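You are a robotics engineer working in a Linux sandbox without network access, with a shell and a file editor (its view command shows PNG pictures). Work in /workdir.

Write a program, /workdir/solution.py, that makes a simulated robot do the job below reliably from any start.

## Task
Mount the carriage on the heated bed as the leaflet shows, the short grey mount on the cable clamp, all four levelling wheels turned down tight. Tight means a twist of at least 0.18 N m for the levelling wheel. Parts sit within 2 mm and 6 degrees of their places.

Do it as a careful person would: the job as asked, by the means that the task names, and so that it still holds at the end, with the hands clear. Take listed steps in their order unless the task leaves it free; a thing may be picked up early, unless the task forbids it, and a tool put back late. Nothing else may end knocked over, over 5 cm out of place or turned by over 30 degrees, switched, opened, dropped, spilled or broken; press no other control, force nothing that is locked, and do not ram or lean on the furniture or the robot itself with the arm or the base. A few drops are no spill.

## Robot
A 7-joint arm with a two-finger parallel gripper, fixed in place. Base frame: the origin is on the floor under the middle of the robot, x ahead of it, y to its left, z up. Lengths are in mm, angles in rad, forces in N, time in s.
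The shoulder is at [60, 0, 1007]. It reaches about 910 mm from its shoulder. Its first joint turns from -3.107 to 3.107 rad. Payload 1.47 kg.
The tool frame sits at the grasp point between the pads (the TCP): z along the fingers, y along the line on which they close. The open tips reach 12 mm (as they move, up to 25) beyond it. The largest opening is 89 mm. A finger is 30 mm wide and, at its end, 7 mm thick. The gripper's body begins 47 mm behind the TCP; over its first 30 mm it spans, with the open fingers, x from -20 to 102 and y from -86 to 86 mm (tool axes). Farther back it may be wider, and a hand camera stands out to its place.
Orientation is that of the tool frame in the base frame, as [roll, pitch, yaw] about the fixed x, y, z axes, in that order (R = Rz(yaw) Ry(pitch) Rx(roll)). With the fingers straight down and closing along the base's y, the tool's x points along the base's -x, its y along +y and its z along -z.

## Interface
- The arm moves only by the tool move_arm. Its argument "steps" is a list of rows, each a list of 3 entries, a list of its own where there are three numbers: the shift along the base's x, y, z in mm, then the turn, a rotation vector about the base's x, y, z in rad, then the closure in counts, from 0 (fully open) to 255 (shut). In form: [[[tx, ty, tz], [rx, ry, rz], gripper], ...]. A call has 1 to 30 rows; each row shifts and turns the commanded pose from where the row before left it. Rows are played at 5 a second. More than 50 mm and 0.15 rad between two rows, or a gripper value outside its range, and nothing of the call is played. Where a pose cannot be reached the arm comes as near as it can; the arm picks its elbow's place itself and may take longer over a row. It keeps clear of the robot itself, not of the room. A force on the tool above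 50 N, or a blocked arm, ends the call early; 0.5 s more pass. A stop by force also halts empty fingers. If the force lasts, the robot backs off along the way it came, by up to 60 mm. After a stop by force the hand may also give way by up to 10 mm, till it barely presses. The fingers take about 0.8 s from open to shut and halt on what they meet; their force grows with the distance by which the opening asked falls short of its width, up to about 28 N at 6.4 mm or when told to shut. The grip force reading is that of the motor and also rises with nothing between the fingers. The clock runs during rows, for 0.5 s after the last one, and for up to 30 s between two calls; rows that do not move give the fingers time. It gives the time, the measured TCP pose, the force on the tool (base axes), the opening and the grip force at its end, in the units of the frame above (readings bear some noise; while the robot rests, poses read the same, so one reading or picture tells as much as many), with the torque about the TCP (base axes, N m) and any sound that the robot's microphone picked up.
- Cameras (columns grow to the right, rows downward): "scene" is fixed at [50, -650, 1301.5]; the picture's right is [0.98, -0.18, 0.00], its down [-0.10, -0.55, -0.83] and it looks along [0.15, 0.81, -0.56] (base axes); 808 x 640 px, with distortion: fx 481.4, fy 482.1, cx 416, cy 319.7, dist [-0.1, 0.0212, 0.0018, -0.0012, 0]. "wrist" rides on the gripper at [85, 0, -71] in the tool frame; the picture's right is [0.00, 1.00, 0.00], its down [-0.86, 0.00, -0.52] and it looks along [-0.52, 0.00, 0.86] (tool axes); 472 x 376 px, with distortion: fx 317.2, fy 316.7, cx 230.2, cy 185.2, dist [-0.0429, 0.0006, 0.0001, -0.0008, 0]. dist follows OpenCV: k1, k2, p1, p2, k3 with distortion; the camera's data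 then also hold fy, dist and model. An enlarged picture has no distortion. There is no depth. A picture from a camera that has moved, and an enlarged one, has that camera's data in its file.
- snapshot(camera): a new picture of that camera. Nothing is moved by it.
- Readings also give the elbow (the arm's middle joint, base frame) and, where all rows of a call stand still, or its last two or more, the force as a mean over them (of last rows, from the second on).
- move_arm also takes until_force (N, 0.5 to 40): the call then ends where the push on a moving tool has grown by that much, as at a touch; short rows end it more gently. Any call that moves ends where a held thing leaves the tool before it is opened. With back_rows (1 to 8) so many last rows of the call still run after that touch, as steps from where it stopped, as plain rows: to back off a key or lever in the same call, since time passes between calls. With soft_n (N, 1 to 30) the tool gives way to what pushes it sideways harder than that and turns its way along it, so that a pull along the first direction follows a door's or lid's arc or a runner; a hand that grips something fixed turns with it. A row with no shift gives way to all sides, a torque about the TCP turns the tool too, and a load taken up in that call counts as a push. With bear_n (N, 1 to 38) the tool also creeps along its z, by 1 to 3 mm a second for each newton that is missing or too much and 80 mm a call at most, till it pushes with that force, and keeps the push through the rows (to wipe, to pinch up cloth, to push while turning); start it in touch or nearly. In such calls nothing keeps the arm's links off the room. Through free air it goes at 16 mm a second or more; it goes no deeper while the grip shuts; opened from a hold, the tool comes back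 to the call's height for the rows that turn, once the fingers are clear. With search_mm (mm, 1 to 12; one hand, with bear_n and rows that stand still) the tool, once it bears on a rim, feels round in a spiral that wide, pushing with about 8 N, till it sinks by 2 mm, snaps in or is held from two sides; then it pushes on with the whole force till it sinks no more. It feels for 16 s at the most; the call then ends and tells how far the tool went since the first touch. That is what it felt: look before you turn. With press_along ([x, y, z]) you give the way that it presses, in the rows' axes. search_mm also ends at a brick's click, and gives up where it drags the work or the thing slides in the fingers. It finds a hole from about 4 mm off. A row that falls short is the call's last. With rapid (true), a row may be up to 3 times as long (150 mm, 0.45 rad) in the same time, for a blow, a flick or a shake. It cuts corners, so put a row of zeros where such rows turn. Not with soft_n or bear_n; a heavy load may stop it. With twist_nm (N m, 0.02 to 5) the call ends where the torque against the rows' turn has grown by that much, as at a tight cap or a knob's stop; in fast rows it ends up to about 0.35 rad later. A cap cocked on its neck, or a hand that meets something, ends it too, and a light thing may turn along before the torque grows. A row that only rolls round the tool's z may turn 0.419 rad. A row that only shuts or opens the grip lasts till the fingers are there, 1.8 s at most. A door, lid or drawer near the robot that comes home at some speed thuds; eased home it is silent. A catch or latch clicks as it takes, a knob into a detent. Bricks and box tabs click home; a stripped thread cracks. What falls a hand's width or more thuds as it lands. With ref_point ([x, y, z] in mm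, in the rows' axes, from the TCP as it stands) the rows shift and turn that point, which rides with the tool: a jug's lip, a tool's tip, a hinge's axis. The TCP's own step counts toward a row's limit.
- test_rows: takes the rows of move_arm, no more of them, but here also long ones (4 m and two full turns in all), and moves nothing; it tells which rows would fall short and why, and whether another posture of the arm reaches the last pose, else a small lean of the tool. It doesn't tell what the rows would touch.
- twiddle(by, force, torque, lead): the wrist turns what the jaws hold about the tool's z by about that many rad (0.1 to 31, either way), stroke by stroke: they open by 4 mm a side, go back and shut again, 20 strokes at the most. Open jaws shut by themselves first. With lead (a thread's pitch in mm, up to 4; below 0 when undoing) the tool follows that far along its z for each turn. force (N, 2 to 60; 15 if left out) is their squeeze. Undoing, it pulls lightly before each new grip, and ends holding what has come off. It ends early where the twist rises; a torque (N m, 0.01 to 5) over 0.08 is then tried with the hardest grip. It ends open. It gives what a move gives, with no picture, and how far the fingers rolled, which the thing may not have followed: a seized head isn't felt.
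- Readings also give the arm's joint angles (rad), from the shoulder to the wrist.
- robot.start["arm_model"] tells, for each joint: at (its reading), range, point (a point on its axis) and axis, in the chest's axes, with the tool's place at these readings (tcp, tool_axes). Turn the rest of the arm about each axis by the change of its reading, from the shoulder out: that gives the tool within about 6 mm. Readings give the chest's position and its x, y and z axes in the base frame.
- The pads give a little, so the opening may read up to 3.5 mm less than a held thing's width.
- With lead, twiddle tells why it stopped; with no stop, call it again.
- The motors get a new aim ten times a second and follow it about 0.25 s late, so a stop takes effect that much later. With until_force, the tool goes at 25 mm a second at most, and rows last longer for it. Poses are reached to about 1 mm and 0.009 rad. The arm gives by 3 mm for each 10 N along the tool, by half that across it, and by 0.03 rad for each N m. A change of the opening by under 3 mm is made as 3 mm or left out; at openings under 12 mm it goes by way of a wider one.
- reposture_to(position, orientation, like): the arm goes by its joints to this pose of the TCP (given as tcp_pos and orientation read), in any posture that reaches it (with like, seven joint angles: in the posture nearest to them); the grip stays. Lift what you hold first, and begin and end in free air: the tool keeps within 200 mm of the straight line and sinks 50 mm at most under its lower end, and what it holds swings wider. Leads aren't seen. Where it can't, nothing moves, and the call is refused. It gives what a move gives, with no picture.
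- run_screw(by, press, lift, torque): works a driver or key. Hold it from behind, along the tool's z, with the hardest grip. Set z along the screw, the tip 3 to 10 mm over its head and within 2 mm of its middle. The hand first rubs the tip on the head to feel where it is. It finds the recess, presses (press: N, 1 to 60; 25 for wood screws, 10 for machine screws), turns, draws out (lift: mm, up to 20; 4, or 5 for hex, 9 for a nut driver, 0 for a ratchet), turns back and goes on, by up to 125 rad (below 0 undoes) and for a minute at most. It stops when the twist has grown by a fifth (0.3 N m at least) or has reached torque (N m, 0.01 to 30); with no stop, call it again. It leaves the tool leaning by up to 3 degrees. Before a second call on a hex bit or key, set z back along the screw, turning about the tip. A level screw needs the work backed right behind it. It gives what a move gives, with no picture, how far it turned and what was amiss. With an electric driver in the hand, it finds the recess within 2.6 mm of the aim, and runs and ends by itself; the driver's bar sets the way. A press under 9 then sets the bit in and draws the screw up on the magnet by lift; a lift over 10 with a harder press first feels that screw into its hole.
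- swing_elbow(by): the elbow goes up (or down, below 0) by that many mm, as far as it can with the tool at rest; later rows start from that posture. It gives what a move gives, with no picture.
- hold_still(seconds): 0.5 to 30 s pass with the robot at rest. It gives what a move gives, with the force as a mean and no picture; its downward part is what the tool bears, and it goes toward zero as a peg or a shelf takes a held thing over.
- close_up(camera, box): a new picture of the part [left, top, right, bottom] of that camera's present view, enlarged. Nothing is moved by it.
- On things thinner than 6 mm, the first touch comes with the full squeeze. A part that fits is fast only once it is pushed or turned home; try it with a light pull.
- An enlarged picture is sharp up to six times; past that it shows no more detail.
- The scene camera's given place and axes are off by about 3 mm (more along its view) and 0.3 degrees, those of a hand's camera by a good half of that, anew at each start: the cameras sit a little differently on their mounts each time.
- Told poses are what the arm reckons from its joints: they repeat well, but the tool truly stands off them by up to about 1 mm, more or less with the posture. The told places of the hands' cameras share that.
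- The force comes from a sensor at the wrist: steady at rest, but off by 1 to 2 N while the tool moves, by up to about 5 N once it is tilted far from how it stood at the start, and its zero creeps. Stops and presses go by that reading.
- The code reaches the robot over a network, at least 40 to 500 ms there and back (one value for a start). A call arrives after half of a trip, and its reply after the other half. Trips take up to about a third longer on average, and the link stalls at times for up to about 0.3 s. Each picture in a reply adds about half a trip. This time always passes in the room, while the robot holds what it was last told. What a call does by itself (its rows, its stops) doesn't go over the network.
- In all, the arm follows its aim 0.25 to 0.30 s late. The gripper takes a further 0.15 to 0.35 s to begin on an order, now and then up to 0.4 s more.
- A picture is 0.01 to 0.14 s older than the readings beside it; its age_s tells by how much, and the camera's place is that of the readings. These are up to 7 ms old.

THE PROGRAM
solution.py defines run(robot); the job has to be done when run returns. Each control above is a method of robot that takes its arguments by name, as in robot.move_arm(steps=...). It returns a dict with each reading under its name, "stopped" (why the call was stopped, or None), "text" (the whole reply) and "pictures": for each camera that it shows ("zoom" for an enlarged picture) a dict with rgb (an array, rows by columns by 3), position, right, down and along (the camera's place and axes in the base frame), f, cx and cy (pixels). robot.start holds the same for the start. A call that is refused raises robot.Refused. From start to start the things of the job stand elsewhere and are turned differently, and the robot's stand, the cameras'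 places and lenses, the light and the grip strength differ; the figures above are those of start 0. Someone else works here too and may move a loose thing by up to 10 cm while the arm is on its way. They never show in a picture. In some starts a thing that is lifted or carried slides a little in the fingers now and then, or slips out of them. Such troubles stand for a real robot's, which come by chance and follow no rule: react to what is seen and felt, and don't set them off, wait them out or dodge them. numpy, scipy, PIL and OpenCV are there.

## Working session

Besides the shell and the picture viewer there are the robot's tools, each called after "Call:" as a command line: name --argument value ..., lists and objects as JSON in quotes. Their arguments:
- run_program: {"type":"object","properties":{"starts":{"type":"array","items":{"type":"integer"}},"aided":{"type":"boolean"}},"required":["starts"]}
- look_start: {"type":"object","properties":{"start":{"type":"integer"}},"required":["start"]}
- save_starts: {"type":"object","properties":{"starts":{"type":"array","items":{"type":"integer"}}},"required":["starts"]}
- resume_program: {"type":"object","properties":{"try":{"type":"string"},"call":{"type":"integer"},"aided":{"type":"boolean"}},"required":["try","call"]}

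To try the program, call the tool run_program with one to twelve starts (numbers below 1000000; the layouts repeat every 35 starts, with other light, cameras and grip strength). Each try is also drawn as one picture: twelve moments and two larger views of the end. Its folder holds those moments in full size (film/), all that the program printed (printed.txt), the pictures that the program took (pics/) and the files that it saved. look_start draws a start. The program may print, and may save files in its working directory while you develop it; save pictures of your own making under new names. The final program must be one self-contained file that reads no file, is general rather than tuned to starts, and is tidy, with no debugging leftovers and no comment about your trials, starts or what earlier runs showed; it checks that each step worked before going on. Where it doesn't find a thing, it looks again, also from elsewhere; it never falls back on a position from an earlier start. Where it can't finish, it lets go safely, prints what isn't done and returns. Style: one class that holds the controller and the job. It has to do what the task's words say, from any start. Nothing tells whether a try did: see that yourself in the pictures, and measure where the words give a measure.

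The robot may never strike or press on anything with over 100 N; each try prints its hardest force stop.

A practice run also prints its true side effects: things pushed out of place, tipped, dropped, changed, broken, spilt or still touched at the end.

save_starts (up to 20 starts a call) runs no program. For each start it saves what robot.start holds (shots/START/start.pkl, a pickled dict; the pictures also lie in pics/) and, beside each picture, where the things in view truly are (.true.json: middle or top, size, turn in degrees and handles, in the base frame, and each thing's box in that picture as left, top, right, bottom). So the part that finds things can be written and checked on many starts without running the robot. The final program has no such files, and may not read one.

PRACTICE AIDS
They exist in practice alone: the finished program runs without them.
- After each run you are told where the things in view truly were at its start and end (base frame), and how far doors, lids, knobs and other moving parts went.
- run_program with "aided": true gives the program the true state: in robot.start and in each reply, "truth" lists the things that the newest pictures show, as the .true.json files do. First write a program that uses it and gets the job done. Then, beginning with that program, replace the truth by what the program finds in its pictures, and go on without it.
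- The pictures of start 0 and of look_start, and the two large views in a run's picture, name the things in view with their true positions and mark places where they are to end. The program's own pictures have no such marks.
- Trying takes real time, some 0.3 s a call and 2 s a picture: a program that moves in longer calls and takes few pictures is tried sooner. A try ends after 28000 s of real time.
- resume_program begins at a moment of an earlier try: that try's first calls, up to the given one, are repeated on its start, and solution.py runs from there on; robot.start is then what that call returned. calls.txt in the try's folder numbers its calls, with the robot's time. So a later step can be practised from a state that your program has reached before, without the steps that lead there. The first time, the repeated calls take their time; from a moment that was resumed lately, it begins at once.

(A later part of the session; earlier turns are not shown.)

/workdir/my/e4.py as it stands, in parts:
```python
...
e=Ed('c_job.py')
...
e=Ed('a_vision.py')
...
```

```bash
cd /workdir && grep -h -E "CHECK|TIGHT|not yet" runs/022_start18/printed.txt runs/022_start19/printed.txt | sed 's/np.float64//g' | cut -c1-900; sed -n 80,120p runs/022_start18/printed.txt | cut -c1-250
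```

```text
 379.8 #255 TIGHT [0.08 0.13 0.19 0.19 0.22 0.3  0.37]
 531.7 #334 TIGHT [0.06 0.09 0.12 0.13 0.3  0.25 0.18 0.15 0.2  0.3 ]
 669.9 #410 TIGHT [0.06 0.11 0.09 0.11 0.18 0.16 0.19 0.25 0.19 0.17 0.17 0.09 0.33 0.24 0.26]
 809.0 #482 TIGHT [0.17 0.22 0.29 0.35]
CHECK [(0, (64.0, [-47.0], 781.0)), (0.19, (64.0, [-47.0], 781.0)), (0.19, (64.0, [-47.0], 781.0)), (0.17, (64.0, [-47.0], 781.0)), (0.07, (64.0, [-47.0], 781.0)), (0.07, (64.0, [-47.0], 781.0)), (0.14, (64.0, [-47.0], 781.0)), (0.18, (64.0, [-47.0], 781.0)), (0.26, (64.0, [-47.0], 781.0))]
CHECK [(0, (-67.0, [-47.0], 781.0)), (0.1, (-68.0, [-47.0], 781.0)), (0.07, (-68.0, [-47.0], 781.0)), (0.14, (-68.0, [-47.0], 781.0)), (0.15, (-68.0, [-47.0], 781.0)), (0.1, (-69.0, [-47.0], 781.0)), (0.12, (-69.0, [-47.0], 781.0)), (0.14, (-70.0, [-47.0], 781.0)), (0.18, (-71.0, [-47.0], 781.0)), (0.17, (-72.0, [-47.0], 781.0)), (0.09, (-74.0, [-47.0], 781.0)), (0.12, (-75.0, [-47.0], 781.0)), (0.13, (-76.0, [-47.0], 781.0)), (0.11, (-77.0, [-47.0], 781.0)), (0.23, (-79.0, [-47.0], 781.0))]
CHECK [(0, (33.0, [-47.0], 781.0)), (0.16, (33.0, [-47.0], 781.0)), (0.22, (33.0, [-47.0], 781.0))]
CHECK [(0, (98.0, [-47.0], 781.0)), (0.15, (98.0, [-47.0], 781.0)), (0.13, (97.0, [-47.0], 781.0)), (0.15, (97.0, [-47.0], 781.0)), (0.15, (97.0, [-47.0], 781.0)), (0.09, (97.0, [-47.0], 781.0)), (0.09, (97.0, [-47.0], 781.0)), (0.15, (97.0, [-47.0], 781.0)), (0.22, (97.0, [-47.0], 781.0))]
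 515.0 #267 not yet tight [0.1  0.15 0.15 0.14 0.12 0.13 0.2 ]
 542.6 #284 TIGHT [0.1  0.15 0.15 0.14 0.12 0.13 0.2  0.17 0.15 0.24 0.22 0.17 0.1  0.23 0.2  0.2  0.08 0.23 0.31]
 691.9 #356 TIGHT [0.12 0.16 0.32 0.24 0.12 0.08 0.22 0.25 0.22]
 857.9 #435 not yet tight [0.15 0.14 0.16 0.18 0.2  0.26 0.24 0.11 0.12 0.16 0.24 0.17]
 884.1 #450 TIGHT [0.15 0.14 0.16 0.18 0.2  0.26 0.24 0.11 0.12 0.16 0.24 0.17 0.2  0.18 0.21 0.09 0.22 0.19 0.17 0.04 0.14 0.22]
 913.3 #470 TIGHT [0.17 0.14 0.27 0.28]
1062.7 #539 not yet tight [0.11 0.21 0.24 0.2  0.17 0.1  0.18]
1091.7 #557 TIGHT [0.11 0.21 0.24 0.2  0.17 0.1  0.18 0.17 0.18 0.22 0.18 0.17 0.15 0.04 0.29 0.21 0.14 0.07 0.28]
CHECK [(0, (10.0, [-47.0], 781.0)), (0.31, (10.0, [-47.0], 781.0))]
CHECK [(0, (96.0, [-47.0], 781.0)), (0.21, (96.0, [-47.0], 781.0))]
CHECK [(0, (-178.0, [-47.0], 781.0)), (0.19, (-178.0, [-47.0], 781.0)), (0.14, (-178.0, [-47.0], 781.0)), (0.16, (-178.0, [-47.0], 781.0)), (0.1, (-178.0, [-47.0], 781.0)), (0.16, (-178.0, [-47.0], 781.0)), (0.09, (-178.0, [-47.0], 781.0)), (0.1, (-178.0, [-47.0], 781.0)), (0.03, (-178.0, [-47.0], 781.0)), (0.05, (-178.0, [-47.0], 781.0)), (0.1, (-178.0, [-47.0], 781.0)), (0.22, (-178.0, [-47.0], 781.0))]
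CHECK [(0, (-2.0, [-47.0], 781.0)), (0.26, (-2.0, [-47.0], 781.0))]
 264.6 #201 gripped 37.9 short -0.07
 264.6 #202 in hand [ 0.1   0.21 27.71] 0.89
 269.2 #204 grasp 37.9 moved 0.04 0.89
 269.2 #205 track [-0.25  0.27 -0.  ] -45.19 0.99
 269.2 #205 screw [0.14 0.25 0.  ] 0.89
 271.1 #206 settled [ 0.05 -0.34 10.79]
 272.7 #207 lowered [0.48 0.52 5.09] [-0.4, 0.1, 0.4] True
 282.6 #210 thread 2.47 depth 3.71 [0.5, -0.1, 0.5] [-0.02, -0.01, -0.04]
 288.1 #213 wheel [-0.42  0.42  4.66] 0.0 0.84 [ 0.54  0.61  0.12  1.67 -0.09  0.87 -2.37]
 299.9 #218 wheel [-0.07  0.26  4.32] 0.0 0.87 [ 0.54  0.61  0.11  1.67 -0.08  0.87 -2.38]
 312.5 #223 wheel [-0.32 -0.13  3.43] 0.0 0.87 [ 0.53  0.61  0.13  1.67 -0.09  0.86 -2.37]
 325.3 #228 wheel [0.01 0.67 2.59] 0.0 0.84 [ 0.52  0.61  0.13  1.67 -0.1   0.87 -2.37]
 338.5 #233 wheel [-0.36 -0.31  2.2 ] 0.0 0.85 [ 0.54  0.62  0.11  1.67 -0.09  0.87 -2.37]
 351.5 #238 wheel [0.6  1.1  1.71] 0.0 0.83 [ 0.54  0.61  0.11  1.67 -0.08  0.86 -2.38]
 364.8 #245 wheel [0.1  0.54 0.81] 0.0 0.85 [ 0.55  0.62  0.11  1.66 -0.09  0.87 -2.37]
   # 248 move_arm ['stopped in row 13: the torque grew by the amount asked; the commanded pose is now the measured one']
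 379.8 #255 TIGHT [0.08 0.13 0.19 0.19 0.22 0.3  0.37]
 383.5 #258 track [-0.42 -1.74 -0.  ] -45.4 0.99
 383.5 #259 height levelling wheel [ 0.12 -0.67  1.03] [ 0.   -0.    0.05] 0.84 0.99
 394.2 #266 measure levelling wheel [565.5  443.93 740.2 ] lean 0.0 q 0.82 flat 0.82 share 1.0 score 0.64
 399.7 #269 again [-0.19 -0.57  0.11] 0.82 headroom 66.65 lean 0.0 38.0 cost 0.0 room 20.0 20.0
 404.9 #273 gripped 37.9 short 0.25
 404.9 #274 in hand [ 0.83  0.23 27.59] 0.89
 414.3 #277 grasp 37.9 moved 0.04 0.88
 414.3 #278 track [0.39 0.5  0.  ] -45.46 0.99
 414.3 #278 screw [0.19 0.06 0.  ] 0.93
 417.5 #280 settled [-0.09 -0.37 10.72]
 419.1 #281 lowered [-0.11 -0.3   5.32] [-0.3, 0.2, 0.1] True
 428.9 #284 thread 2.43 depth 3.78 [-3.0, 0.4, 3.0] [-0.04, -0.01, -0.01]
 434.8 #287 wheel [0.04 0.94 4.83] 0.0 0.88 [-0.41  0.61  1.08  2.1  -0.73  0.86 -1.97]
 447.4 #293 wheel [-0.09 -0.    4.39] 0.0 0.86 [-0.41  0.61  1.08  2.1  -0.72  0.87 -1.97]
 460.9 #298 wheel [0.18 0.06 3.69] 0.0 0.86 [-0.41  0.62  1.09  2.1  -0.73  0.87 -1.96]
 473.5 #303 wheel [0.24 0.5  2.91] 0.0 0.87 [-0.41  0.61  1.08  2.1  -0.73  0.87 -1.96]
 487.1 #310 wheel [-0.28 -0.26  2.42] 0.0 0.86 [-0.39  0.6   1.06  2.1  -0.72  0.86 -1.96]
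 500.2 #316 wheel [ 0.05 -0.11  1.82] 0.0 0.86 [-0.4   0.6   1.07  2.11 -0.72  0.85 -1.96]
 514.1 #322 wheel [-0.08 -0.01  1.2 ] 0.0 0.86 [-0.39  0.61  1.06  2.1  -0.71  0.85 -1.97]
   # 324 move_arm ['stopped in row 11: the torque grew by the amount asked; the commanded pose is now the measured one']
 531.7 #334 TIGHT [0.06 0.09 0.12 0.13 0.3  0.25 0.18 0.15 0.2  0.3 ]
 534.5 #337 track [ 0.82  0.42 -0.  ] -46.68 0.99
 534.5 #338 height levelling wheel [-0.05 -0.55  0.93] [-0.   -0.    0.27] 0.84 1.0
 539.1 #342 measure levelling wheel [333.81 289.43 740.23] lean 0.0 q 0.91 flat 0.91 share 1.0 score 0.64
```

```bash
cd /workdir && grep -h -E "TIGHT|not yet" runs/01[5-8]*/printed.txt runs/02[01]*/printed.txt | cut -c1-200 | head -120; ls runs | tail -30; ls runs/022_start18
```

```text
 460.9 #320 not yet tight [0.12 0.13 0.13 0.13 0.28 0.25 0.18]
 474.4 #329 TIGHT [0.12 0.13 0.13 0.13 0.28 0.25 0.18 0.21 0.32]
 633.0 #410 TIGHT [0.04 0.07 0.19 0.12 0.23 0.28 0.31]
 776.6 #486 TIGHT [0.06 0.12 0.13 0.2  0.25 0.18 0.17 0.21 0.16 0.18 0.31 0.22 0.13 0.34]
1056.9 #613 TIGHT [0.33 0.42]
 408.1 #283 TIGHT [0.09 0.1  0.15 0.26 0.3 ]
 544.8 #358 TIGHT [0.07 0.2  0.16 0.11 0.14 0.17 0.33 0.25 0.22 0.14 0.22 0.26]
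 690.4 #440 TIGHT [0.1  0.06 0.08 0.12 0.08 0.21 0.15 0.26 0.2  0.19 0.32]
 820.7 #508 TIGHT [0.15 0.29 0.31]
 402.1 #259 TIGHT [0.08 0.13 0.16 0.15 0.15 0.24 0.32 0.37]
 566.3 #336 TIGHT [0.11 0.11 0.14 0.18 0.18 0.16 0.21 0.16 0.21 0.32 0.2  0.19 0.12 0.26]
 725.0 #417 TIGHT [0.06 0.08 0.11 0.16 0.13 0.19 0.19 0.24 0.32 0.25 0.19 0.09 0.18 0.4 ]
 905.2 #506 TIGHT [0.15 0.23 0.26 0.33]
 471.3 #271 not yet tight [0.06 0.06 0.13 0.06 0.13 0.21 0.23 0.19]
 487.4 #280 TIGHT [0.06 0.06 0.13 0.06 0.13 0.21 0.23 0.19 0.24 0.2  0.32 0.29]
 667.2 #368 TIGHT [0.06 0.1  0.2  0.27 0.26]
 832.3 #446 not yet tight [0.07 0.09 0.07 0.06 0.09 0.08 0.21 0.11 0.17 0.19 0.32 0.25 0.24]
 845.5 #453 TIGHT [0.07 0.09 0.07 0.06 0.09 0.08 0.21 0.11 0.17 0.19 0.32 0.25 0.24 0.16 0.29]
 998.2 #524 TIGHT [0.06 0.11 0.11 0.23 0.17 0.35 0.23 0.15 0.18 0.27]
 454.9 #304 not yet tight [0.08 0.08 0.12 0.14]
 468.9 #314 TIGHT [0.08 0.08 0.12 0.14 0.17 0.16 0.18 0.26 0.3 ]
 593.2 #385 TIGHT [0.06 0.06 0.1  0.14 0.19 0.32 0.29]
 727.3 #458 TIGHT [0.07 0.08 0.11 0.13 0.08 0.17 0.17 0.3  0.28]
 888.0 #548 TIGHT [0.08 0.03 0.12 0.13 0.22 0.24 0.29 0.17 0.14 0.19 0.36]
 678.2 #405 TIGHT [0.07 0.06 0.11 0.11 0.12 0.18 0.26 0.31]
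 834.0 #480 TIGHT [0.08 0.05 0.12 0.19 0.22 0.28 0.26]
 997.4 #559 TIGHT [0.08 0.07 0.08 0.13 0.11 0.16 0.23 0.18 0.26 0.26]
1152.7 #631 TIGHT [0.22 0.2  0.27 0.23 0.19 0.03 0.21 0.29]
 679.3 #471 TIGHT [0.1  0.15 0.26 0.2  0.33]
 836.7 #561 TIGHT [0.07 0.03 0.13 0.18 0.08 0.23 0.29 0.16 0.24 0.18 0.01 0.27]
1048.2 #688 TIGHT [0.06 0.09 0.07 0.08 0.11 0.13 0.14 0.15 0.22 0.22 0.16 0.04 0.19 0.3  0.19 0.11 0.14 0.21 0.12 0.17 0.14 0.01 0.27]
 864.4 #472 not yet tight [0.1  0.07 0.18 0.1  0.15 0.23 0.18]
 882.6 #482 TIGHT [0.1  0.07 0.18 0.1  0.15 0.23 0.18 0.1  0.19 0.22 0.31 0.29]
1083.0 #579 not yet tight [0.07 0.12 0.16 0.18 0.17 0.04 0.35 0.2  0.15]
1100.4 #589 TIGHT [0.07 0.12 0.16 0.18 0.17 0.04 0.35 0.2  0.15 0.23 0.33]
1350.5 #709 not yet tight [0.09 0.11 0.09 0.1  0.12 0.15 0.18 0.17 0.22 0.1  0.17 0.24]
1373.0 #722 TIGHT [0.09 0.11 0.09 0.1  0.12 0.15 0.18 0.17 0.22 0.1  0.17 0.24 0.21 0.17 0.26 0.17 0.18 0.21 0.36]
 773.8 #465 not yet tight [0.07 0.06 0.09 0.11 0.23 0.23 0.28]
 786.9 #473 TIGHT [0.07 0.06 0.09 0.11 0.23 0.23 0.28 0.26]
1395.9 #825 TIGHT [0.1  0.12 0.19 0.24 0.3  0.31]
1650.2 #956 not yet tight [0.08 0.09 0.13 0.13 0.08 0.11 0.16 0.14 0.14 0.09 0.18 0.42]
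1665.7 #966 TIGHT [0.08 0.09 0.13 0.13 0.08 0.11 0.16 0.14 0.14 0.09 0.18 0.42 0.17 0.23 0.39]
2023.1 #1151 TIGHT [0.06 0.05 0.2  0.09 0.2  0.2  0.26 0.29]
 416.0 #253 not yet tight [0.17 0.17 0.02 0.22 0.23]
 428.9 #261 TIGHT [0.17 0.17 0.02 0.22 0.23 0.24 0.25 0.3 ]
 568.7 #333 TIGHT [0.37 0.27]
 716.4 #410 TIGHT [0.1  0.08 0.05 0.12 0.11 0.1  0.26 0.16 0.23 0.2  0.19 0.07 0.29]
 856.6 #478 not yet tight [0.16 0.22 0.2  0.18 0.25 0.12 0.07 0.23]
 872.6 #489 TIGHT [0.16 0.22 0.2  0.18 0.25 0.12 0.07 0.23 0.16 0.3  0.34]
 413.2 #250 not yet tight [0.12 0.13 0.17 0.16 0.22 0.28]
 426.2 #258 TIGHT [0.12 0.13 0.17 0.16 0.22 0.28 0.31]
 565.5 #327 TIGHT [0.04 0.08 0.13 0.29 0.32]
 721.2 #404 TIGHT [0.09 0.12 0.11 0.13 0.13 0.15 0.19 0.21 0.17 0.36 0.32]
 871.6 #477 TIGHT [0.09 0.16 0.25 0.08 0.14 0.34 0.33]
 419.9 #259 not yet tight [0.09 0.09 0.08 0.16 0.13 0.23 0.29]
 433.5 #268 TIGHT [0.09 0.09 0.08 0.16 0.13 0.23 0.29 0.25 0.27]
 564.6 #337 TIGHT [0.06 0.09 0.09 0.27 0.35]
 714.8 #414 not yet tight [0.06 0.07 0.05 0.09 0.06 0.18 0.05 0.16 0.1  0.31 0.2  0.22 0.23]
 727.2 #422 TIGHT [0.06 0.07 0.05 0.09 0.06 0.18 0.05 0.16 0.1  0.31 0.2  0.22 0.23 0.16 0.35]
 856.7 #488 TIGHT [0.11 0.17 0.2  0.32 0.25 0.16 0.23 0.3 ]
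 566.9 #297 not yet tight [0.06 0.11 0.05 0.14 0.17 0.17 0.29]
 581.4 #305 TIGHT [0.06 0.11 0.05 0.14 0.17 0.17 0.29 0.17 0.29]
 746.0 #377 TIGHT [0.12 0.1  0.31 0.32]
 922.1 #451 TIGHT [0.08 0.02 0.08 0.08 0.08 0.12 0.14 0.12 0.1  0.34 0.35]
1121.4 #543 TIGHT [0.15 0.1  0.1  0.12 0.14 0.21 0.25 0.22 0.17 0.09 0.37 0.34]
 373.4 #253 not yet tight [0.08 0.08 0.08 0.16 0.13 0.19 0.27]
 385.7 #261 TIGHT [0.08 0.08 0.08 0.16 0.13 0.19 0.27 0.22 0.32]
 511.3 #330 TIGHT [0.07 0.12 0.07 0.16 0.28 0.35]
 647.1 #405 TIGHT [0.05 0.03 0.1  0.15 0.15 0.1  0.06 0.15 0.22 0.18 0.26 0.28]
 781.0 #476 TIGHT [0.08 0.19 0.2  0.26 0.39]
 477.8 #294 TIGHT [0.05 0.13 0.16 0.18 0.26 0.34]
 618.2 #359 TIGHT [0.06 0.03 0.2  0.26 0.27]
 773.1 #432 not yet tight [0.04 0.11 0.12 0.12 0.26 0.21 0.12 0.17]
 788.6 #442 TIGHT [0.04 0.11 0.12 0.12 0.26 0.21 0.12 0.17 0.21 0.14 0.3 ]
 927.6 #508 TIGHT [0.16 0.18 0.2  0.23 0.3  0.28]
 424.2 #276 not yet tight [0.16 0.21 0.25 0.26]
 437.2 #285 TIGHT [0.16 0.21 0.25 0.26 0.23 0.32]
 563.7 #352 TIGHT [0.13 0.16 0.16 0.26 0.23 0.35]
 699.7 #422 TIGHT [0.01 0.08 0.14 0.11 0.1  0.12 0.09 0.32 0.23 0.26]
 839.9 #493 TIGHT [0.1  0.15 0.2  0.21 0.21 0.27 0.22 0.15 0.17 0.28]
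1115.7 #558 not yet tight [0.15 0.16 0.19 0.19 0.17 0.2 ]
1134.8 #569 TIGHT [0.15 0.16 0.19 0.19 0.17 0.2  0.22 0.19 0.29 0.4 ]
1329.2 #661 TIGHT [0.07 0.1  0.16 0.09 0.19 0.25 0.26 0.18 0.36]
1575.5 #774 TIGHT [0.05 0.06 0.07 0.11 0.1  0.2  0.19 0.16 0.21 0.2  0.27 0.22 0.34]
1928.7 #923 TIGHT [0.04 0.16 0.08 0.18 0.12 0.32 0.35]
1327.4 #712 TIGHT [0.09 0.13 0.1  0.22 0.2  0.27 0.27]
1501.0 #795 TIGHT [0.04 0.11 0.11 0.25 0.3  0.27]
1712.7 #893 not yet tight [0.1  0.07 0.11 0.17 0.18 0.13 0.36 0.2  0.13 0.14 0.22]
1728.1 #902 TIGHT [0.1  0.07 0.11 0.17 0.18 0.13 0.36 0.2  0.13 0.14 0.22 0.18 0.24 0.14 0.3 ]
2094.0 #1071 TIGHT [0.08 0.2  0.2  0.26 0.25 0.16 0.1  0.26]
 860.6 #458 TIGHT [0.06 0.07 0.12 0.19 0.16 0.17 0.27 0.3 ]
1047.8 #542 TIGHT [0.15 0.17 0.23 0.26 0.33]
1252.8 #636 not yet tight [0.06 0.08 0.05 0.15 0.14 0.13 0.13 0.13 0.2  0.21 0.17]
1298.9 #662 TIGHT [ 0.06  0.08  0.05  0.15  0.14  0.13  0.13  0.13  0.2   0.21  0.17  0.24  0.17  0.11  0.21  0.25  0.08  0.14  0.16  0.19  0.21  0.11  0.13  0.21  0.17  0.17  0.03 -0.02  0.27  0.21  
1513.8 #763 not yet tight [0.12 0.07 0.19 0.11 0.07 0.16 0.14 0.21 0.2  0.17 0.07 0.28]
1532.7 #774 TIGHT [0.12 0.07 0.19 0.11 0.07 0.16 0.14 0.21 0.2  0.17 0.07 0.28 0.04 0.08 0.35]
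1061.7 #581 not yet tight [0.18 0.18 0.25]
1079.8 #593 TIGHT [0.18 0.18 0.25 0.12 0.21 0.25 0.28 0.2  0.11 0.28]
1252.3 #683 not yet tight [0.16 0.07 0.13 0.13 0.18 0.22 0.24 0.19 0.02 0.28 0.09]
1264.7 #691 TIGHT [0.16 0.07 0.13 0.13 0.18 0.22 0.24 0.19 0.02 0.28 0.09 0.26]
1431.8 #782 not yet tight [0.03 0.04 0.08 0.06 0.11 0.04 0.16 0.18 0.23 0.22 0.27 0.17 0.13]
1447.1 #792 TIGHT [0.03 0.04 0.08 0.06 0.11 0.04 0.16 0.18 0.23 0.22 0.27 0.17 0.13 0.2  0.11 0.08 0.14 0.26]
1614.5 #878 TIGHT [0.12 0.16 0.25 0.26 0.25 0.18 0.02 0.26]
 937.4 #521 not yet tight [0.06 0.1  0.15 0.11 0.17 0.19 0.21]
 953.2 #531 TIGHT [0.06 0.1  0.15 0.11 0.17 0.19 0.21 0.21 0.17 0.3  0.35]
1153.4 #633 TIGHT [0.09 0.1  0.29 0.31]
1393.3 #751 TIGHT [0.1  0.09 0.11 0.11 0.1  0.1  0.14 0.06 0.13 0.22 0.08 0.19 0.3  0.27]
1601.9 #852 TIGHT [0.18 0.24 0.33 0.27]
1138.4 #592 not yet tight [0.12 0.13 0.17 0.09 0.13 0.16]
1155.7 #602 TIGHT [0.12 0.13 0.17 0.09 0.13 0.16 0.21 0.12 0.19 0.32 0.27]
1432.4 #733 not yet tight [0.06 0.12 0.15 0.11 0.15 0.24 0.25 0.21 0.08 0.18 0.28 0.16 0.1  0.09 0.24]
1446.1 #741 TIGHT [0.06 0.12 0.15 0.11 0.15 0.24 0.25 0.21 0.08 0.18 0.28 0.16 0.1  0.09 0.24 0.25]
1682.6 #858 not yet tight [0.05 0.09 0.06 0.05 0.11 0.16 0.19 0.18 0.18 0.14 0.14 0.1  0.28]
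1715.6 #878 TIGHT [0.05 0.09 0.06 0.05 0.11 0.16 0.19 0.18 0.18 0.14 0.14 0.1  0.28 0.2  0.2  0.2  0.18 0.11 0.23 0.25 0.2  0.1  0.17 0.2  0.17 0.13 0.09 0.27]
015_start20
015_start5
015_start8
016_start0
016_start2
016_start3
016_start4
017_start10
017_start6
017_start9
018_start12
018_start14
018_start15
018_start16
018_start18
018_start19
018_start21
018_start22
019_start19
019_start8
020_start10
020_start19
020_start8
020_start9
021_start12
021_start14
021_start15
021_start19
022_start18
022_start19
calls.pkl
calls.txt
film
film.png
job.pkl
pics
printed.txt
solution.py
```

```bash
cd /workdir && cat > my/t17.py <<'E'
import pickle,sys,numpy as np
np.set_printoptions(precision=2,suppress=True,linewidth=200)
st,calls=pickle.load(open(f'runs/{sys.argv[1]}/calls.pkl','rb'))
a,b=int(sys.argv[2]),int(sys.argv[3])
for i,(n,kw,r) in enumerate(calls,1):
    if a<=i<=b and isinstance(r,dict) and n=='move_arm':
        s=kw['steps']
        print(i,n,len(s),'turn %.3f'%sum(x[1][2] for x in s),'g',s[-1][2],'j7 %.3f'%r['joint angles'][6],'open',r['opening'],'gf',r['gripper_force'],'F',r['force'],'T',r['ft_torque'],np.array(r['tcp_pos']))
E
python3 my/t17.py 022_start18 316 345; echo; python3 my/t17.py 022_start18 484 580; python3 - <<'E'
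import pickle
st,calls=pickle.load(open('/workdir/runs/022_start18/calls.pkl','rb'))
print(calls[329][2]['text'])
E
```

```text
317 move_arm 2 turn 0.000 g 119 j7 -1.962 open 47.5 gf 0.0 F [-0.4, -0.1, 0.2] T [0.01, -0.06, -0.01] [465.1 281.3 806.3]
318 move_arm 3 turn 0.000 g 255 j7 -1.960 open 37.9 gf 27.3 F [2.3, -0.6, 0.3] T [0.0, -0.07, 0.0] [465.1 280.8 806.4]
319 move_arm 15 turn -4.900 g 255 j7 2.519 open 37.9 gf 27.6 F [0.0, 0.0, 0.1] T [0.02, -0.04, -0.03] [464.9 280.3 805.3]
320 move_arm 3 turn 0.000 g 119 j7 2.520 open 48.0 gf 0.0 F [-0.2, 0.0, 0.6] T [0.0, -0.04, 0.0] [464.8 281.5 806.1]
321 move_arm 16 turn 4.900 g 119 j7 -1.972 open 48.0 gf 0.2 F [0.0, 0.1, 0.0] T [-0.02, -0.02, 0.0] [464.8 280.3 805. ]
323 move_arm 3 turn 0.000 g 255 j7 -1.972 open 37.6 gf 27.7 F [-0.1, 0.1, 0.1] T [-0.03, -0.01, 0.02] [464.9 280.4 805.2]
324 move_arm 15 turn -4.900 g 255 j7 1.227 open 37.2 gf 27.2 F [-0.3, -0.1, 0.1] T [-0.09, 0.0, -0.12] [465.3 280.3 804.7]
325 move_arm 3 turn -0.100 g 255 j7 1.312 open 37.2 gf 27.1 F [-0.3, -0.2, 0.4] T [0.05, -0.03, 0.06] [465.3 280.4 804.7]
326 move_arm 3 turn -0.100 g 255 j7 1.398 open 37.2 gf 27.3 F [0.0, 0.2, 0.4] T [-0.02, -0.02, 0.09] [465.3 280.5 804.6]
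327 move_arm 3 turn -0.100 g 255 j7 1.496 open 37.6 gf 27.0 F [1.2, 1.3, 0.4] T [-0.01, -0.04, 0.12] [465.2 280.5 804.6]
328 move_arm 3 turn -0.100 g 255 j7 1.588 open 37.6 gf 27.2 F [-0.8, -0.3, 1.6] T [0.06, -0.02, 0.13] [465.3 280.8 804.5]
329 move_arm 3 turn -0.100 g 255 j7 1.681 open 37.6 gf 27.2 F [1.7, 2.3, 0.4] T [0.04, 0.05, 0.3] [465.3 281.3 804.6]
330 move_arm 3 turn -0.100 g 255 j7 1.772 open 37.6 gf 27.0 F [2.6, 3.1, 0.3] T [0.05, -0.03, 0.25] [465.4 280.8 804.6]
331 move_arm 3 turn -0.100 g 255 j7 1.869 open 37.9 gf 27.6 F [2.1, 1.3, 0.1] T [0.04, -0.17, 0.18] [465.6 280.6 804.5]
332 move_arm 3 turn -0.100 g 255 j7 1.963 open 37.6 gf 27.7 F [2.4, 1.0, 0.1] T [-0.01, -0.11, 0.15] [465.5 280.4 804.4]
333 move_arm 3 turn -0.100 g 255 j7 2.054 open 37.2 gf 27.0 F [1.5, 1.7, 0.3] T [-0.02, -0.05, 0.2] [465.4 280.8 804.5]
334 move_arm 3 turn -0.100 g 255 j7 2.143 open 37.6 gf 27.7 F [2.2, 0.6, 0.2] T [0.01, -0.27, 0.3] [465.3 280.5 804.4]
335 move_arm 3 turn 0.000 g 119 j7 2.159 open 47.5 gf 0.1 F [-0.4, 0.0, 0.3] T [0.01, -0.06, -0.01] [465.1 280.4 805. ]
336 move_arm 3 turn 0.000 g 119 j7 2.131 open 47.5 gf 0.1 F [-0.2, 0.1, 0.4] T [-0.02, -0.03, 0.0] [464.2 280.4 840. ]
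339 move_arm 3 turn 0.000 g 219 j7 2.131 open 12.8 gf 0.1 F [-0.3, 0.1, 0.4] T [0.0, -0.05, 0.0] [464.3 280.4 839.9]
340 move_arm 6 turn 0.222 g 219 j7 2.005 open 12.8 gf 0.2 F [-0.3, 0.3, 0.5] T [-0.04, -0.06, 0.0] [336.2 282.6 867.3]
343 move_arm 3 turn 0.000 g 111 j7 2.005 open 49.6 gf 0.0 F [-0.3, 0.2, 0.4] T [-0.02, -0.06, 0.0] [336.4 282.6 867.4]
344 move_arm 4 turn -0.020 g 111 j7 2.108 open 49.6 gf 0.0 F [-0.3, 0.0, 0.1] T [-0.01, -0.06, 0.0] [333.8 289.9 802.3]

484 move_arm 3 turn 0.000 g 119 j7 1.634 open 47.5 gf 0.0 F [-0.6, 0.1, 0.3] T [-0.01, -0.08, 0.02] [637.9 256.9 839.6]
487 move_arm 7 turn 0.169 g 119 j7 1.707 open 47.5 gf 0.1 F [-0.5, 0.4, 0.7] T [-0.05, -0.08, 0.01] [545.3 356.  819.3]
488 move_arm 15 turn 4.200 g 119 j7 -2.117 open 47.5 gf 0.0 F [-0.5, 0.2, 0.5] T [-0.04, -0.07, 0.0] [545.8 355.1 805.4]
490 move_arm 2 turn 0.000 g 119 j7 -2.114 open 47.5 gf 0.2 F [-0.5, 0.1, 0.6] T [-0.01, -0.06, 0.01] [545.  355.7 804.5]
491 move_arm 3 turn 0.000 g 255 j7 -2.115 open 37.9 gf 27.9 F [0.1, 0.8, 0.6] T [-0.19, -0.02, -0.02] [544.9 356.1 804.7]
493 move_arm 3 turn -0.025 g 255 j7 -2.100 open 37.9 gf 27.9 F [-0.8, -0.5, 0.6] T [-0.01, -0.05, 0.19] [544.8 356.1 804.6]
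495 move_arm 3 turn -0.025 g 255 j7 -2.077 open 37.9 gf 28.3 F [0.3, 1.0, 0.3] T [-0.03, -0.12, 0.19] [544.7 356.1 804.6]
497 move_arm 3 turn -0.025 g 255 j7 -2.054 open 37.6 gf 28.1 F [-0.6, -0.3, 0.6] T [0.05, -0.06, 0.17] [544.7 356.1 804.6]
499 move_arm 3 turn -0.025 g 255 j7 -2.030 open 37.6 gf 27.6 F [-0.3, 0.4, 0.6] T [-0.1, -0.07, 0.07] [544.7 356.1 804.6]
501 move_arm 3 turn -0.025 g 255 j7 -2.007 open 37.6 gf 27.7 F [-0.7, -0.5, 1.3] T [0.14, -0.05, 0.07] [544.6 356.1 804.6]
503 move_arm 3 turn -0.025 g 255 j7 -1.988 open 37.2 gf 28.1 F [-0.9, 0.1, 1.7] T [-0.13, -0.05, 0.14] [544.6 356.2 804.5]
505 move_arm 3 turn -0.025 g 255 j7 -1.969 open 37.2 gf 27.9 F [-0.1, 0.7, 0.5] T [0.1, -0.13, 0.18] [544.6 356.2 804.5]
507 move_arm 3 turn -0.025 g 255 j7 -1.941 open 37.2 gf 28.1 F [-2.1, 0.9, 1.1] T [-0.12, 0.01, 0.26] [544.8 356.1 804.5]
509 move_arm 3 turn 0.000 g 119 j7 -1.936 open 47.5 gf 0.1 F [-0.5, 0.0, 0.5] T [-0.01, -0.07, 0.01] [545.  356.  804.6]
510 move_arm 3 turn 0.000 g 119 j7 -1.957 open 47.5 gf 0.1 F [-0.3, 0.2, 0.6] T [-0.03, -0.04, 0.0] [544.6 356.  840.1]
511 move_arm 6 turn -0.003 g 119 j7 -1.993 open 47.5 gf 0.1 F [-0.2, 0.0, 0.6] T [0.0, -0.03, 0.01] [465.9 282.6 819.2]
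512 move_arm 5 turn 0.200 g 119 j7 -2.142 open 47.5 gf 0.1 F [-0.4, 0.1, 0.4] T [-0.01, -0.05, 0.02] [464.8 284.2 804.3]
514 move_arm 2 turn 0.000 g 119 j7 -2.145 open 47.5 gf 0.1 F [-0.6, 0.2, 0.4] T [-0.03, -0.09, 0.0] [465.4 282.7 805.1]
515 move_arm 3 turn 0.000 g 255 j7 -2.147 open 37.6 gf 27.5 F [-0.6, 0.3, 0.5] T [0.09, -0.07, -0.04] [465.4 282.8 805.2]
517 move_arm 3 turn -0.025 g 255 j7 -2.129 open 37.6 gf 27.7 F [-0.4, 0.1, 0.7] T [-0.05, -0.06, 0.1] [465.3 282.8 805.2]
519 move_arm 3 turn -0.025 g 255 j7 -2.107 open 37.6 gf 27.8 F [-0.2, 0.6, 0.6] T [0.04, -0.06, 0.07] [465.3 282.8 805.1]
521 move_arm 3 turn -0.025 g 255 j7 -2.084 open 37.6 gf 27.3 F [0.0, 0.9, 0.4] T [-0.01, -0.09, 0.14] [465.2 282.8 805.1]
523 move_arm 3 turn -0.025 g 255 j7 -2.059 open 37.2 gf 27.3 F [-1.1, -0.6, 1.5] T [-0.02, -0.09, 0.15] [465.4 283.  805.1]
525 move_arm 3 turn -0.025 g 255 j7 -2.039 open 37.2 gf 26.8 F [0.2, 0.7, 0.3] T [0.11, -0.07, 0.1] [465.3 283.  805. ]
527 move_arm 3 turn -0.025 g 255 j7 -2.018 open 37.2 gf 26.7 F [-0.6, -0.2, 1.0] T [0.03, 0.0, 0.12] [465.3 283.  805. ]
529 move_arm 3 turn -0.025 g 255 j7 -1.997 open 37.2 gf 26.9 F [-0.8, 0.0, 0.3] T [-0.02, -0.14, 0.14] [465.2 283.  804.9]
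531 move_arm 3 turn -0.025 g 255 j7 -1.974 open 37.2 gf 27.1 F [-0.3, -0.6, 0.3] T [0.07, -0.06, 0.18] [465.2 283.  804.9]
533 move_arm 3 turn -0.025 g 255 j7 -1.953 open 37.2 gf 26.9 F [-0.4, 0.4, 0.4] T [-0.02, -0.09, 0.17] [465.2 283.  804.9]
535 move_arm 3 turn -0.025 g 255 j7 -1.930 open 37.2 gf 27.2 F [-0.9, 0.3, 0.5] T [0.04, -0.08, 0.09] [465.2 283.  804.9]
537 move_arm 3 turn -0.025 g 255 j7 -1.908 open 37.6 gf 27.0 F [-0.7, 0.1, 0.2] T [0.11, -0.08, 0.12] [465.1 283.  804.8]
539 move_arm 3 turn -0.025 g 255 j7 -1.887 open 37.6 gf 26.5 F [-1.1, 0.2, 0.7] T [0.12, -0.18, 0.13] [465.1 283.1 804.9]
541 move_arm 3 turn -0.025 g 255 j7 -1.859 open 37.6 gf 27.0 F [-1.6, -0.1, 2.3] T [0.06, -0.16, 0.11] [465.1 283.1 804.8]
543 move_arm 3 turn -0.025 g 255 j7 -1.836 open 37.6 gf 27.1 F [0.8, 0.2, 0.4] T [-0.07, 0.0, 0.23] [465.1 283.1 804.8]
545 move_arm 3 turn 0.000 g 119 j7 -1.827 open 47.5 gf 0.0 F [-0.5, -0.1, 0.1] T [0.01, -0.07, 0.0] [465.1 283.1 804.7]
546 move_arm 3 turn 0.000 g 119 j7 -1.880 open 47.5 gf 0.0 F [-0.6, 0.1, 0.3] T [-0.01, -0.07, 0.0] [465.2 283.1 839.7]
547 move_arm 7 turn -0.242 g 119 j7 -1.883 open 47.5 gf 0.1 F [-0.6, 0.2, 0.3] T [-0.02, -0.08, 0.01] [557.8 183.  819.9]
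548 move_arm 5 turn 0.300 g 119 j7 -2.136 open 47.5 gf 0.0 F [-0.7, 0.2, 0.3] T [-0.03, -0.1, 0.0] [557.5 183.3 804.9]
550 move_arm 3 turn 0.000 g 255 j7 -2.136 open 37.2 gf 27.6 F [-0.6, 0.0, 0.2] T [0.23, -0.15, -0.09] [557.6 183.4 805. ]
552 move_arm 3 turn -0.025 g 255 j7 -2.124 open 37.2 gf 27.2 F [-0.7, -0.1, 0.5] T [0.12, -0.06, 0.16] [557.5 183.4 805. ]
554 move_arm 3 turn -0.025 g 255 j7 -2.100 open 37.2 gf 27.5 F [-1.5, -0.4, 1.7] T [0.13, -0.12, 0.22] [557.4 183.5 805. ]
556 move_arm 3 turn 0.000 g 119 j7 -2.091 open 47.5 gf 0.0 F [-0.7, 0.1, 0.2] T [-0.02, -0.09, 0.0] [557.5 183.4 805. ]
557 move_arm 3 turn 0.000 g 119 j7 -2.128 open 47.5 gf 0.0 F [-0.5, 0.2, 0.4] T [-0.03, -0.07, 0.01] [557.6 183.1 839.8]
558 move_arm 6 turn 0.049 g 119 j7 -2.093 open 47.5 gf 0.0 F [-0.6, 0.0, 0.2] T [-0.01, -0.09, 0.01] [637.1 256.7 819.4]
559 move_arm 5 turn 0.100 g 119 j7 -2.178 open 47.5 gf 0.0 F [-0.4, 0.1, 0.4] T [-0.01, -0.06, 0.01] [638.2 256.5 805.1]
561 move_arm 3 turn 0.000 g 255 j7 -2.178 open 37.9 gf 27.7 F [-0.7, -0.6, 1.3] T [0.1, -0.05, -0.04] [638.2 256.2 805.3]
563 move_arm 3 turn -0.025 g 255 j7 -2.168 open 37.9 gf 27.5 F [-1.0, -1.0, 0.3] T [0.13, -0.09, 0.15] [638.1 256.2 805.3]
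565 move_arm 3 turn -0.025 g 255 j7 -2.143 open 37.9 gf 28.2 F [-0.8, -0.7, 0.5] T [0.15, -0.08, 0.13] [638.1 256.1 805.3]
567 move_arm 3 turn -0.025 g 255 j7 -2.122 open 37.6 gf 28.1 F [-1.1, -0.3, 1.8] T [-0.13, -0.02, 0.15] [638.1 256.1 805.2]
569 move_arm 3 turn -0.025 g 255 j7 -2.100 open 37.6 gf 27.7 F [-0.2, 0.4, 0.3] T [-0.12, -0.04, 0.15] [638.1 256.  805.2]
571 move_arm 3 turn -0.025 g 255 j7 -2.077 open 37.6 gf 27.9 F [0.5, 0.9, 0.2] T [-0.04, -0.08, 0.09] [638.1 256.  805.2]
573 move_arm 3 turn -0.025 g 255 j7 -2.053 open 37.6 gf 28.1 F [-1.4, -0.8, 1.2] T [0.0, -0.05, 0.09] [638.1 256.  805.2]
575 move_arm 3 turn -0.025 g 255 j7 -2.033 open 37.2 gf 27.7 F [-0.5, 0.2, 0.1] T [-0.13, -0.05, 0.15] [638.  256.  805.2]
577 move_arm 3 turn -0.025 g 255 j7 -2.011 open 37.2 gf 27.8 F [-1.2, -0.7, 1.5] T [-0.08, 0.0, 0.22] [637.9 256.  805.2]
579 move_arm 3 turn 0.000 g 119 j7 -2.002 open 47.5 gf 0.0 F [-0.6, 0.0, 0.1] T [0.0, -0.08, 0.01] [638.  256.  805.2]
580 move_arm 3 turn 0.000 g 119 j7 -2.012 open 47.5 gf 0.1 F [-0.4, 0.2, 0.1] T [-0.04, -0.05, 0.01] [637.9 256.5 840.1]
clock: 526.7
tcp_pos: [465.4, 280.8, 804.6]
orientation: [-3.131, 0.002, -1.056]
force: [2.6, 3.1, 0.3]
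ft_torque: [0.05, -0.03, 0.25]
opening: 37.6
gripper_force: 27.0
joint angles: [0.307, 0.328, 0.304, 2.152, -0.155, 0.67, 1.772]
elbow: [190.0, 58.0, 1268.2]
joints allow a turn about the tool's z of: [1.396, -5.411]
chest position: [-0.0, -0.0, 1007.0]
chest axes: [[1.0, 0.0, 0.0], [0.0, 1.0, -0.0001], [0.0, 0.0001, 1.0]]
```

```bash
cd /workdir && cat > solution.py <<'E'
import numpy as np
np.set_printoptions(precision=2,suppress=True,linewidth=200)
def run(robot):
    st=robot.start
    def truth():
        t=robot.snapshot(camera='wrist')['truth']
        t=t['things'] if isinstance(t,dict) else t
        w=min((e for e in t if 'wheel' in e['name']),key=lambda e:np.hypot(*(np.array(e['centre'])-st['tcp_pos'])[:2]))
        c=[e['yaw'] for e in t if 'heated' in e['name']]
        return w['yaw'],c,w['centre'][2]
    Z=[0,0,0]
    def mv(rows,**k): return robot.move_arm(steps=rows,**k)
    r=mv([[[0,0,-0.05],[0,0,-0.35],255]]*7+[[Z,Z,255]]*2)
    print('start',r['joint angles'][6],truth())
    for stroke in range(4):
        while r['joint angles'][6]<2.5:
            r=mv([[[0,0,-0.006],[0,0,-0.05],255]]*2+[[Z,Z,255]])
            ts=[r['ft_torque'][2]]
            for k in range(3): ts.append(mv([[Z,Z,255]])['ft_torque'][2])
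            h=robot.hold_still(seconds=0.5)
            print(stroke,'j7 %.2f'%r['joint angles'][6],np.array(ts),h['ft_torque'],r['opening'],truth(),flush=True)
        mv([[Z,Z,119]]*3)
        print('open',truth())
        mv([[Z,[0,0,0.35],119]]*5+[[Z,Z,119]]*2)
        r=mv([[Z,Z,255]]*3)
        print('shut',truth())
    print(h['text'])
E
```

```text
(no output)
```

Call:
resume_program --try "022_start18" --call 323 --aided true

```text
start 18: the program ran to its end; ended at 922 s after 490 calls; force stops 0; side effects: bed wheel0 is still touched; picture: runs/023_start18/film.png
truly, at the start (base frame, mm): cable clamp middle [444.0, 177.0, 746.0], turned 25.0 degrees; short bed mount middle [307.0, 351.0, 747.0], turned -4.0 degrees; tall bed mount middle [388.0, 327.0, 749.0], turned 95.0 degrees; tall bed mount middle [449.0, 524.0, 749.0], turned -138.0 degrees; tall bed mount middle [678.0, 367.0, 749.0], turned -114.0 degrees; bed carriage middle [710.0, 115.0, 751.0], turned -52.0 degrees; levelling wheel middle [565.0, 443.0, 746.0], turned 59.0 degrees; levelling wheel middle [343.0, 436.0, 746.0], turned 46.0 degrees; levelling wheel middle [334.0, 289.0, 746.0], turned -127.0 degrees; levelling wheel middle [477.0, 426.0, 746.0], turned -93.0 degrees; stepper driver middle [146.0, 623.0, 757.0], turned -45.0 degrees; memory stick middle [185.0, 658.0, 763.0], turned -45.0 degrees; heated bed middle [552.0, 269.0, 766.0], turned -45.0 degrees; relay middle [158.0, 684.0, 760.0], turned -45.0 degrees
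truly, at the end (base frame, mm): cable clamp middle [557.0, 341.0, 760.0], turned -46.0 degrees; short bed mount middle [544.0, 354.0, 764.0], turned -22.0 degrees; tall bed mount middle [560.0, 181.0, 763.0], turned 70.0 degrees; tall bed mount middle [637.0, 256.0, 763.0], turned -168.0 degrees; tall bed mount middle [466.0, 280.0, 763.0], turned -72.0 degrees; bed carriage middle [552.0, 268.0, 783.0], turned -47.0 degrees; levelling wheel middle [466.0, 280.0, 781.0], turned -97.0 degrees; levelling wheel middle [544.0, 355.0, 781.0], turned 65.0 degrees; levelling wheel middle [334.0, 289.0, 746.0], turned -127.0 degrees; levelling wheel middle [477.0, 426.0, 746.0], turned -93.0 degrees; heated bed middle [552.0, 268.0, 766.0], turned -46.0 degrees; leaflet middle [814.0, 459.0, 873.0], turned -47.0 degrees
6.0], 781.0)
2 j7 2.08 [ 0.13  0.07 -0.03  0.  ] [-0.11, 0.05, 0.02] 37.6 (-91.0, [-46.0], 781.0)
2 j7 2.16 [0.32 0.23 0.23 0.23] [0.06, -0.08, 0.22] 37.6 (-92.0, [-46.0], 781.0)
2 j7 2.26 [0.24 0.09 0.01 0.07] [-0.04, 0.07, 0.05] 37.9 (-93.0, [-46.0], 781.0)
2 j7 2.35 [0.22 0.15 0.11 0.11] [0.01, -0.16, 0.12] 37.9 (-94.0, [-46.0], 781.0)
2 j7 2.45 [ 0.08 -0.03  0.03  0.  ] [-0.03, -0.14, -0.02] 37.6 (-93.0, [-46.0], 781.0)
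2 j7 2.54 [0.29 0.27 0.2  0.19] [0.01, -0.13, 0.2] 37.2 (-94.0, [-46.0], 781.0)
open (-94.0, [-46.0], 781.0)
shut (-94.0, [-46.0], 781.0)
3 j7 1.00 [ 0.1  -0.03 -0.06 -0.01] [0.1, -0.11, -0.01] 37.6 (-93.0, [-46.0], 781.0)
3 j7 1.08 [0.24 0.23 0.16 0.19] [-0.02, -0.06, 0.2] 37.6 (-94.0, [-46.0], 781.0)
3 j7 1.18 [0.24 0.2  0.25 0.23] [0.28, -0.2, 0.13] 37.9 (-94.0, [-46.0], 781.0)
3 j7 1.27 [0.17 0.13 0.12 0.11] [0.13, -0.06, 0.08] 37.9 (-94.0, [-46.0], 781.0)
3 j7 1.37 [ 0.15 -0.02 -0.01  0.09] [0.08, -0.13, 0.01] 37.6 (-94.0, [-46.0], 781.0)
3 j7 1.46 [0.27 0.1  0.15 0.22] [0.15, -0.23, 0.13] 37.6 (-95.0, [-46.0], 781.0)
3 j7 1.55 [0.33 0.23 0.28 0.19] [0.11, -0.16, 0.18] 37.9 (-95.0, [-46.0], 781.0)
3 j7 1.65 [ 0.14  0.06  0.02 -0.01] [0.1, -0.17, 0.08] 37.9 (-95.0, [-46.0], 781.0)
3 j7 1.74 [ 0.08  0.01 -0.06 -0.01] [-0.14, 0.1, -0.01] 37.6 (-95.0, [-45.0], 781.0)
3 j7 1.83 [0.26 0.26 0.19 0.22] [0.05, -0.22, 0.22] 37.6 (-95.0, [-46.0], 781.0)
3 j7 1.92 [0.28 0.17 0.2  0.14] [0.02, -0.15, 0.07] 37.9 (-95.0, [-46.0], 781.0)
3 j7 2.02 [0.2  0.19 0.2  0.05] [-0.08, 0.02, 0.08] 37.9 (-96.0, [-46.0], 781.0)
3 j7 2.11 [ 0.    0.   -0.13 -0.03] [0.05, -0.18, -0.14] 37.6 (-96.0, [-46.0], 781.0)
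3 j7 2.21 [0.29 0.27 0.24 0.18] [0.01, 0.11, 0.15] 37.2 (-97.0, [-46.0], 781.0)
3 j7 2.30 [0.32 0.31 0.29 0.24] [0.02, -0.16, 0.3] 37.6 (-98.0, [-47.0], 781.0)
3 j7 2.39 [0.24 0.15 0.18 0.07] [-0.06, 0.0, 0.05] 37.9 (-98.0, [-47.0], 781.0)
3 j7 2.49 [-0.09  0.   -0.01  0.02] [0.0, -0.06, 0.04] 37.6 (-97.0, [-46.0], 781.0)
3 j7 2.58 [0.2  0.1  0.17 0.13] [-0.01, 0.08, 0.05] 37.2 (-98.0, [-47.0], 781.0)
open (-98.0, [-47.0], 781.0)
shut (-97.0, [-46.0], 781.0)
clock: 915.8
tcp_pos: [465.1, 280.8, 805.2]
orientation: [-3.14, -0.003, -1.913]
force: [0.4, 0.5, 0.3]
mean force: [0.3, 0.59, 0.3]
ft_torque: [-0.01, 0.08, 0.05]
opening: 37.2
gripper_force: 27.7
joint angles: [0.433, 0.323, 0.176, 2.14, -0.093, 0.688, 2.587]
elbow: [185.1, 68.1, 1269.0]
chest position: [-0.0, -0.0, 1007.0]
chest axes: [[1.0, 0.0, -0.0001], [0.0, 1.0, 0.0], [0.0001, 0.0, 1.0]]
```

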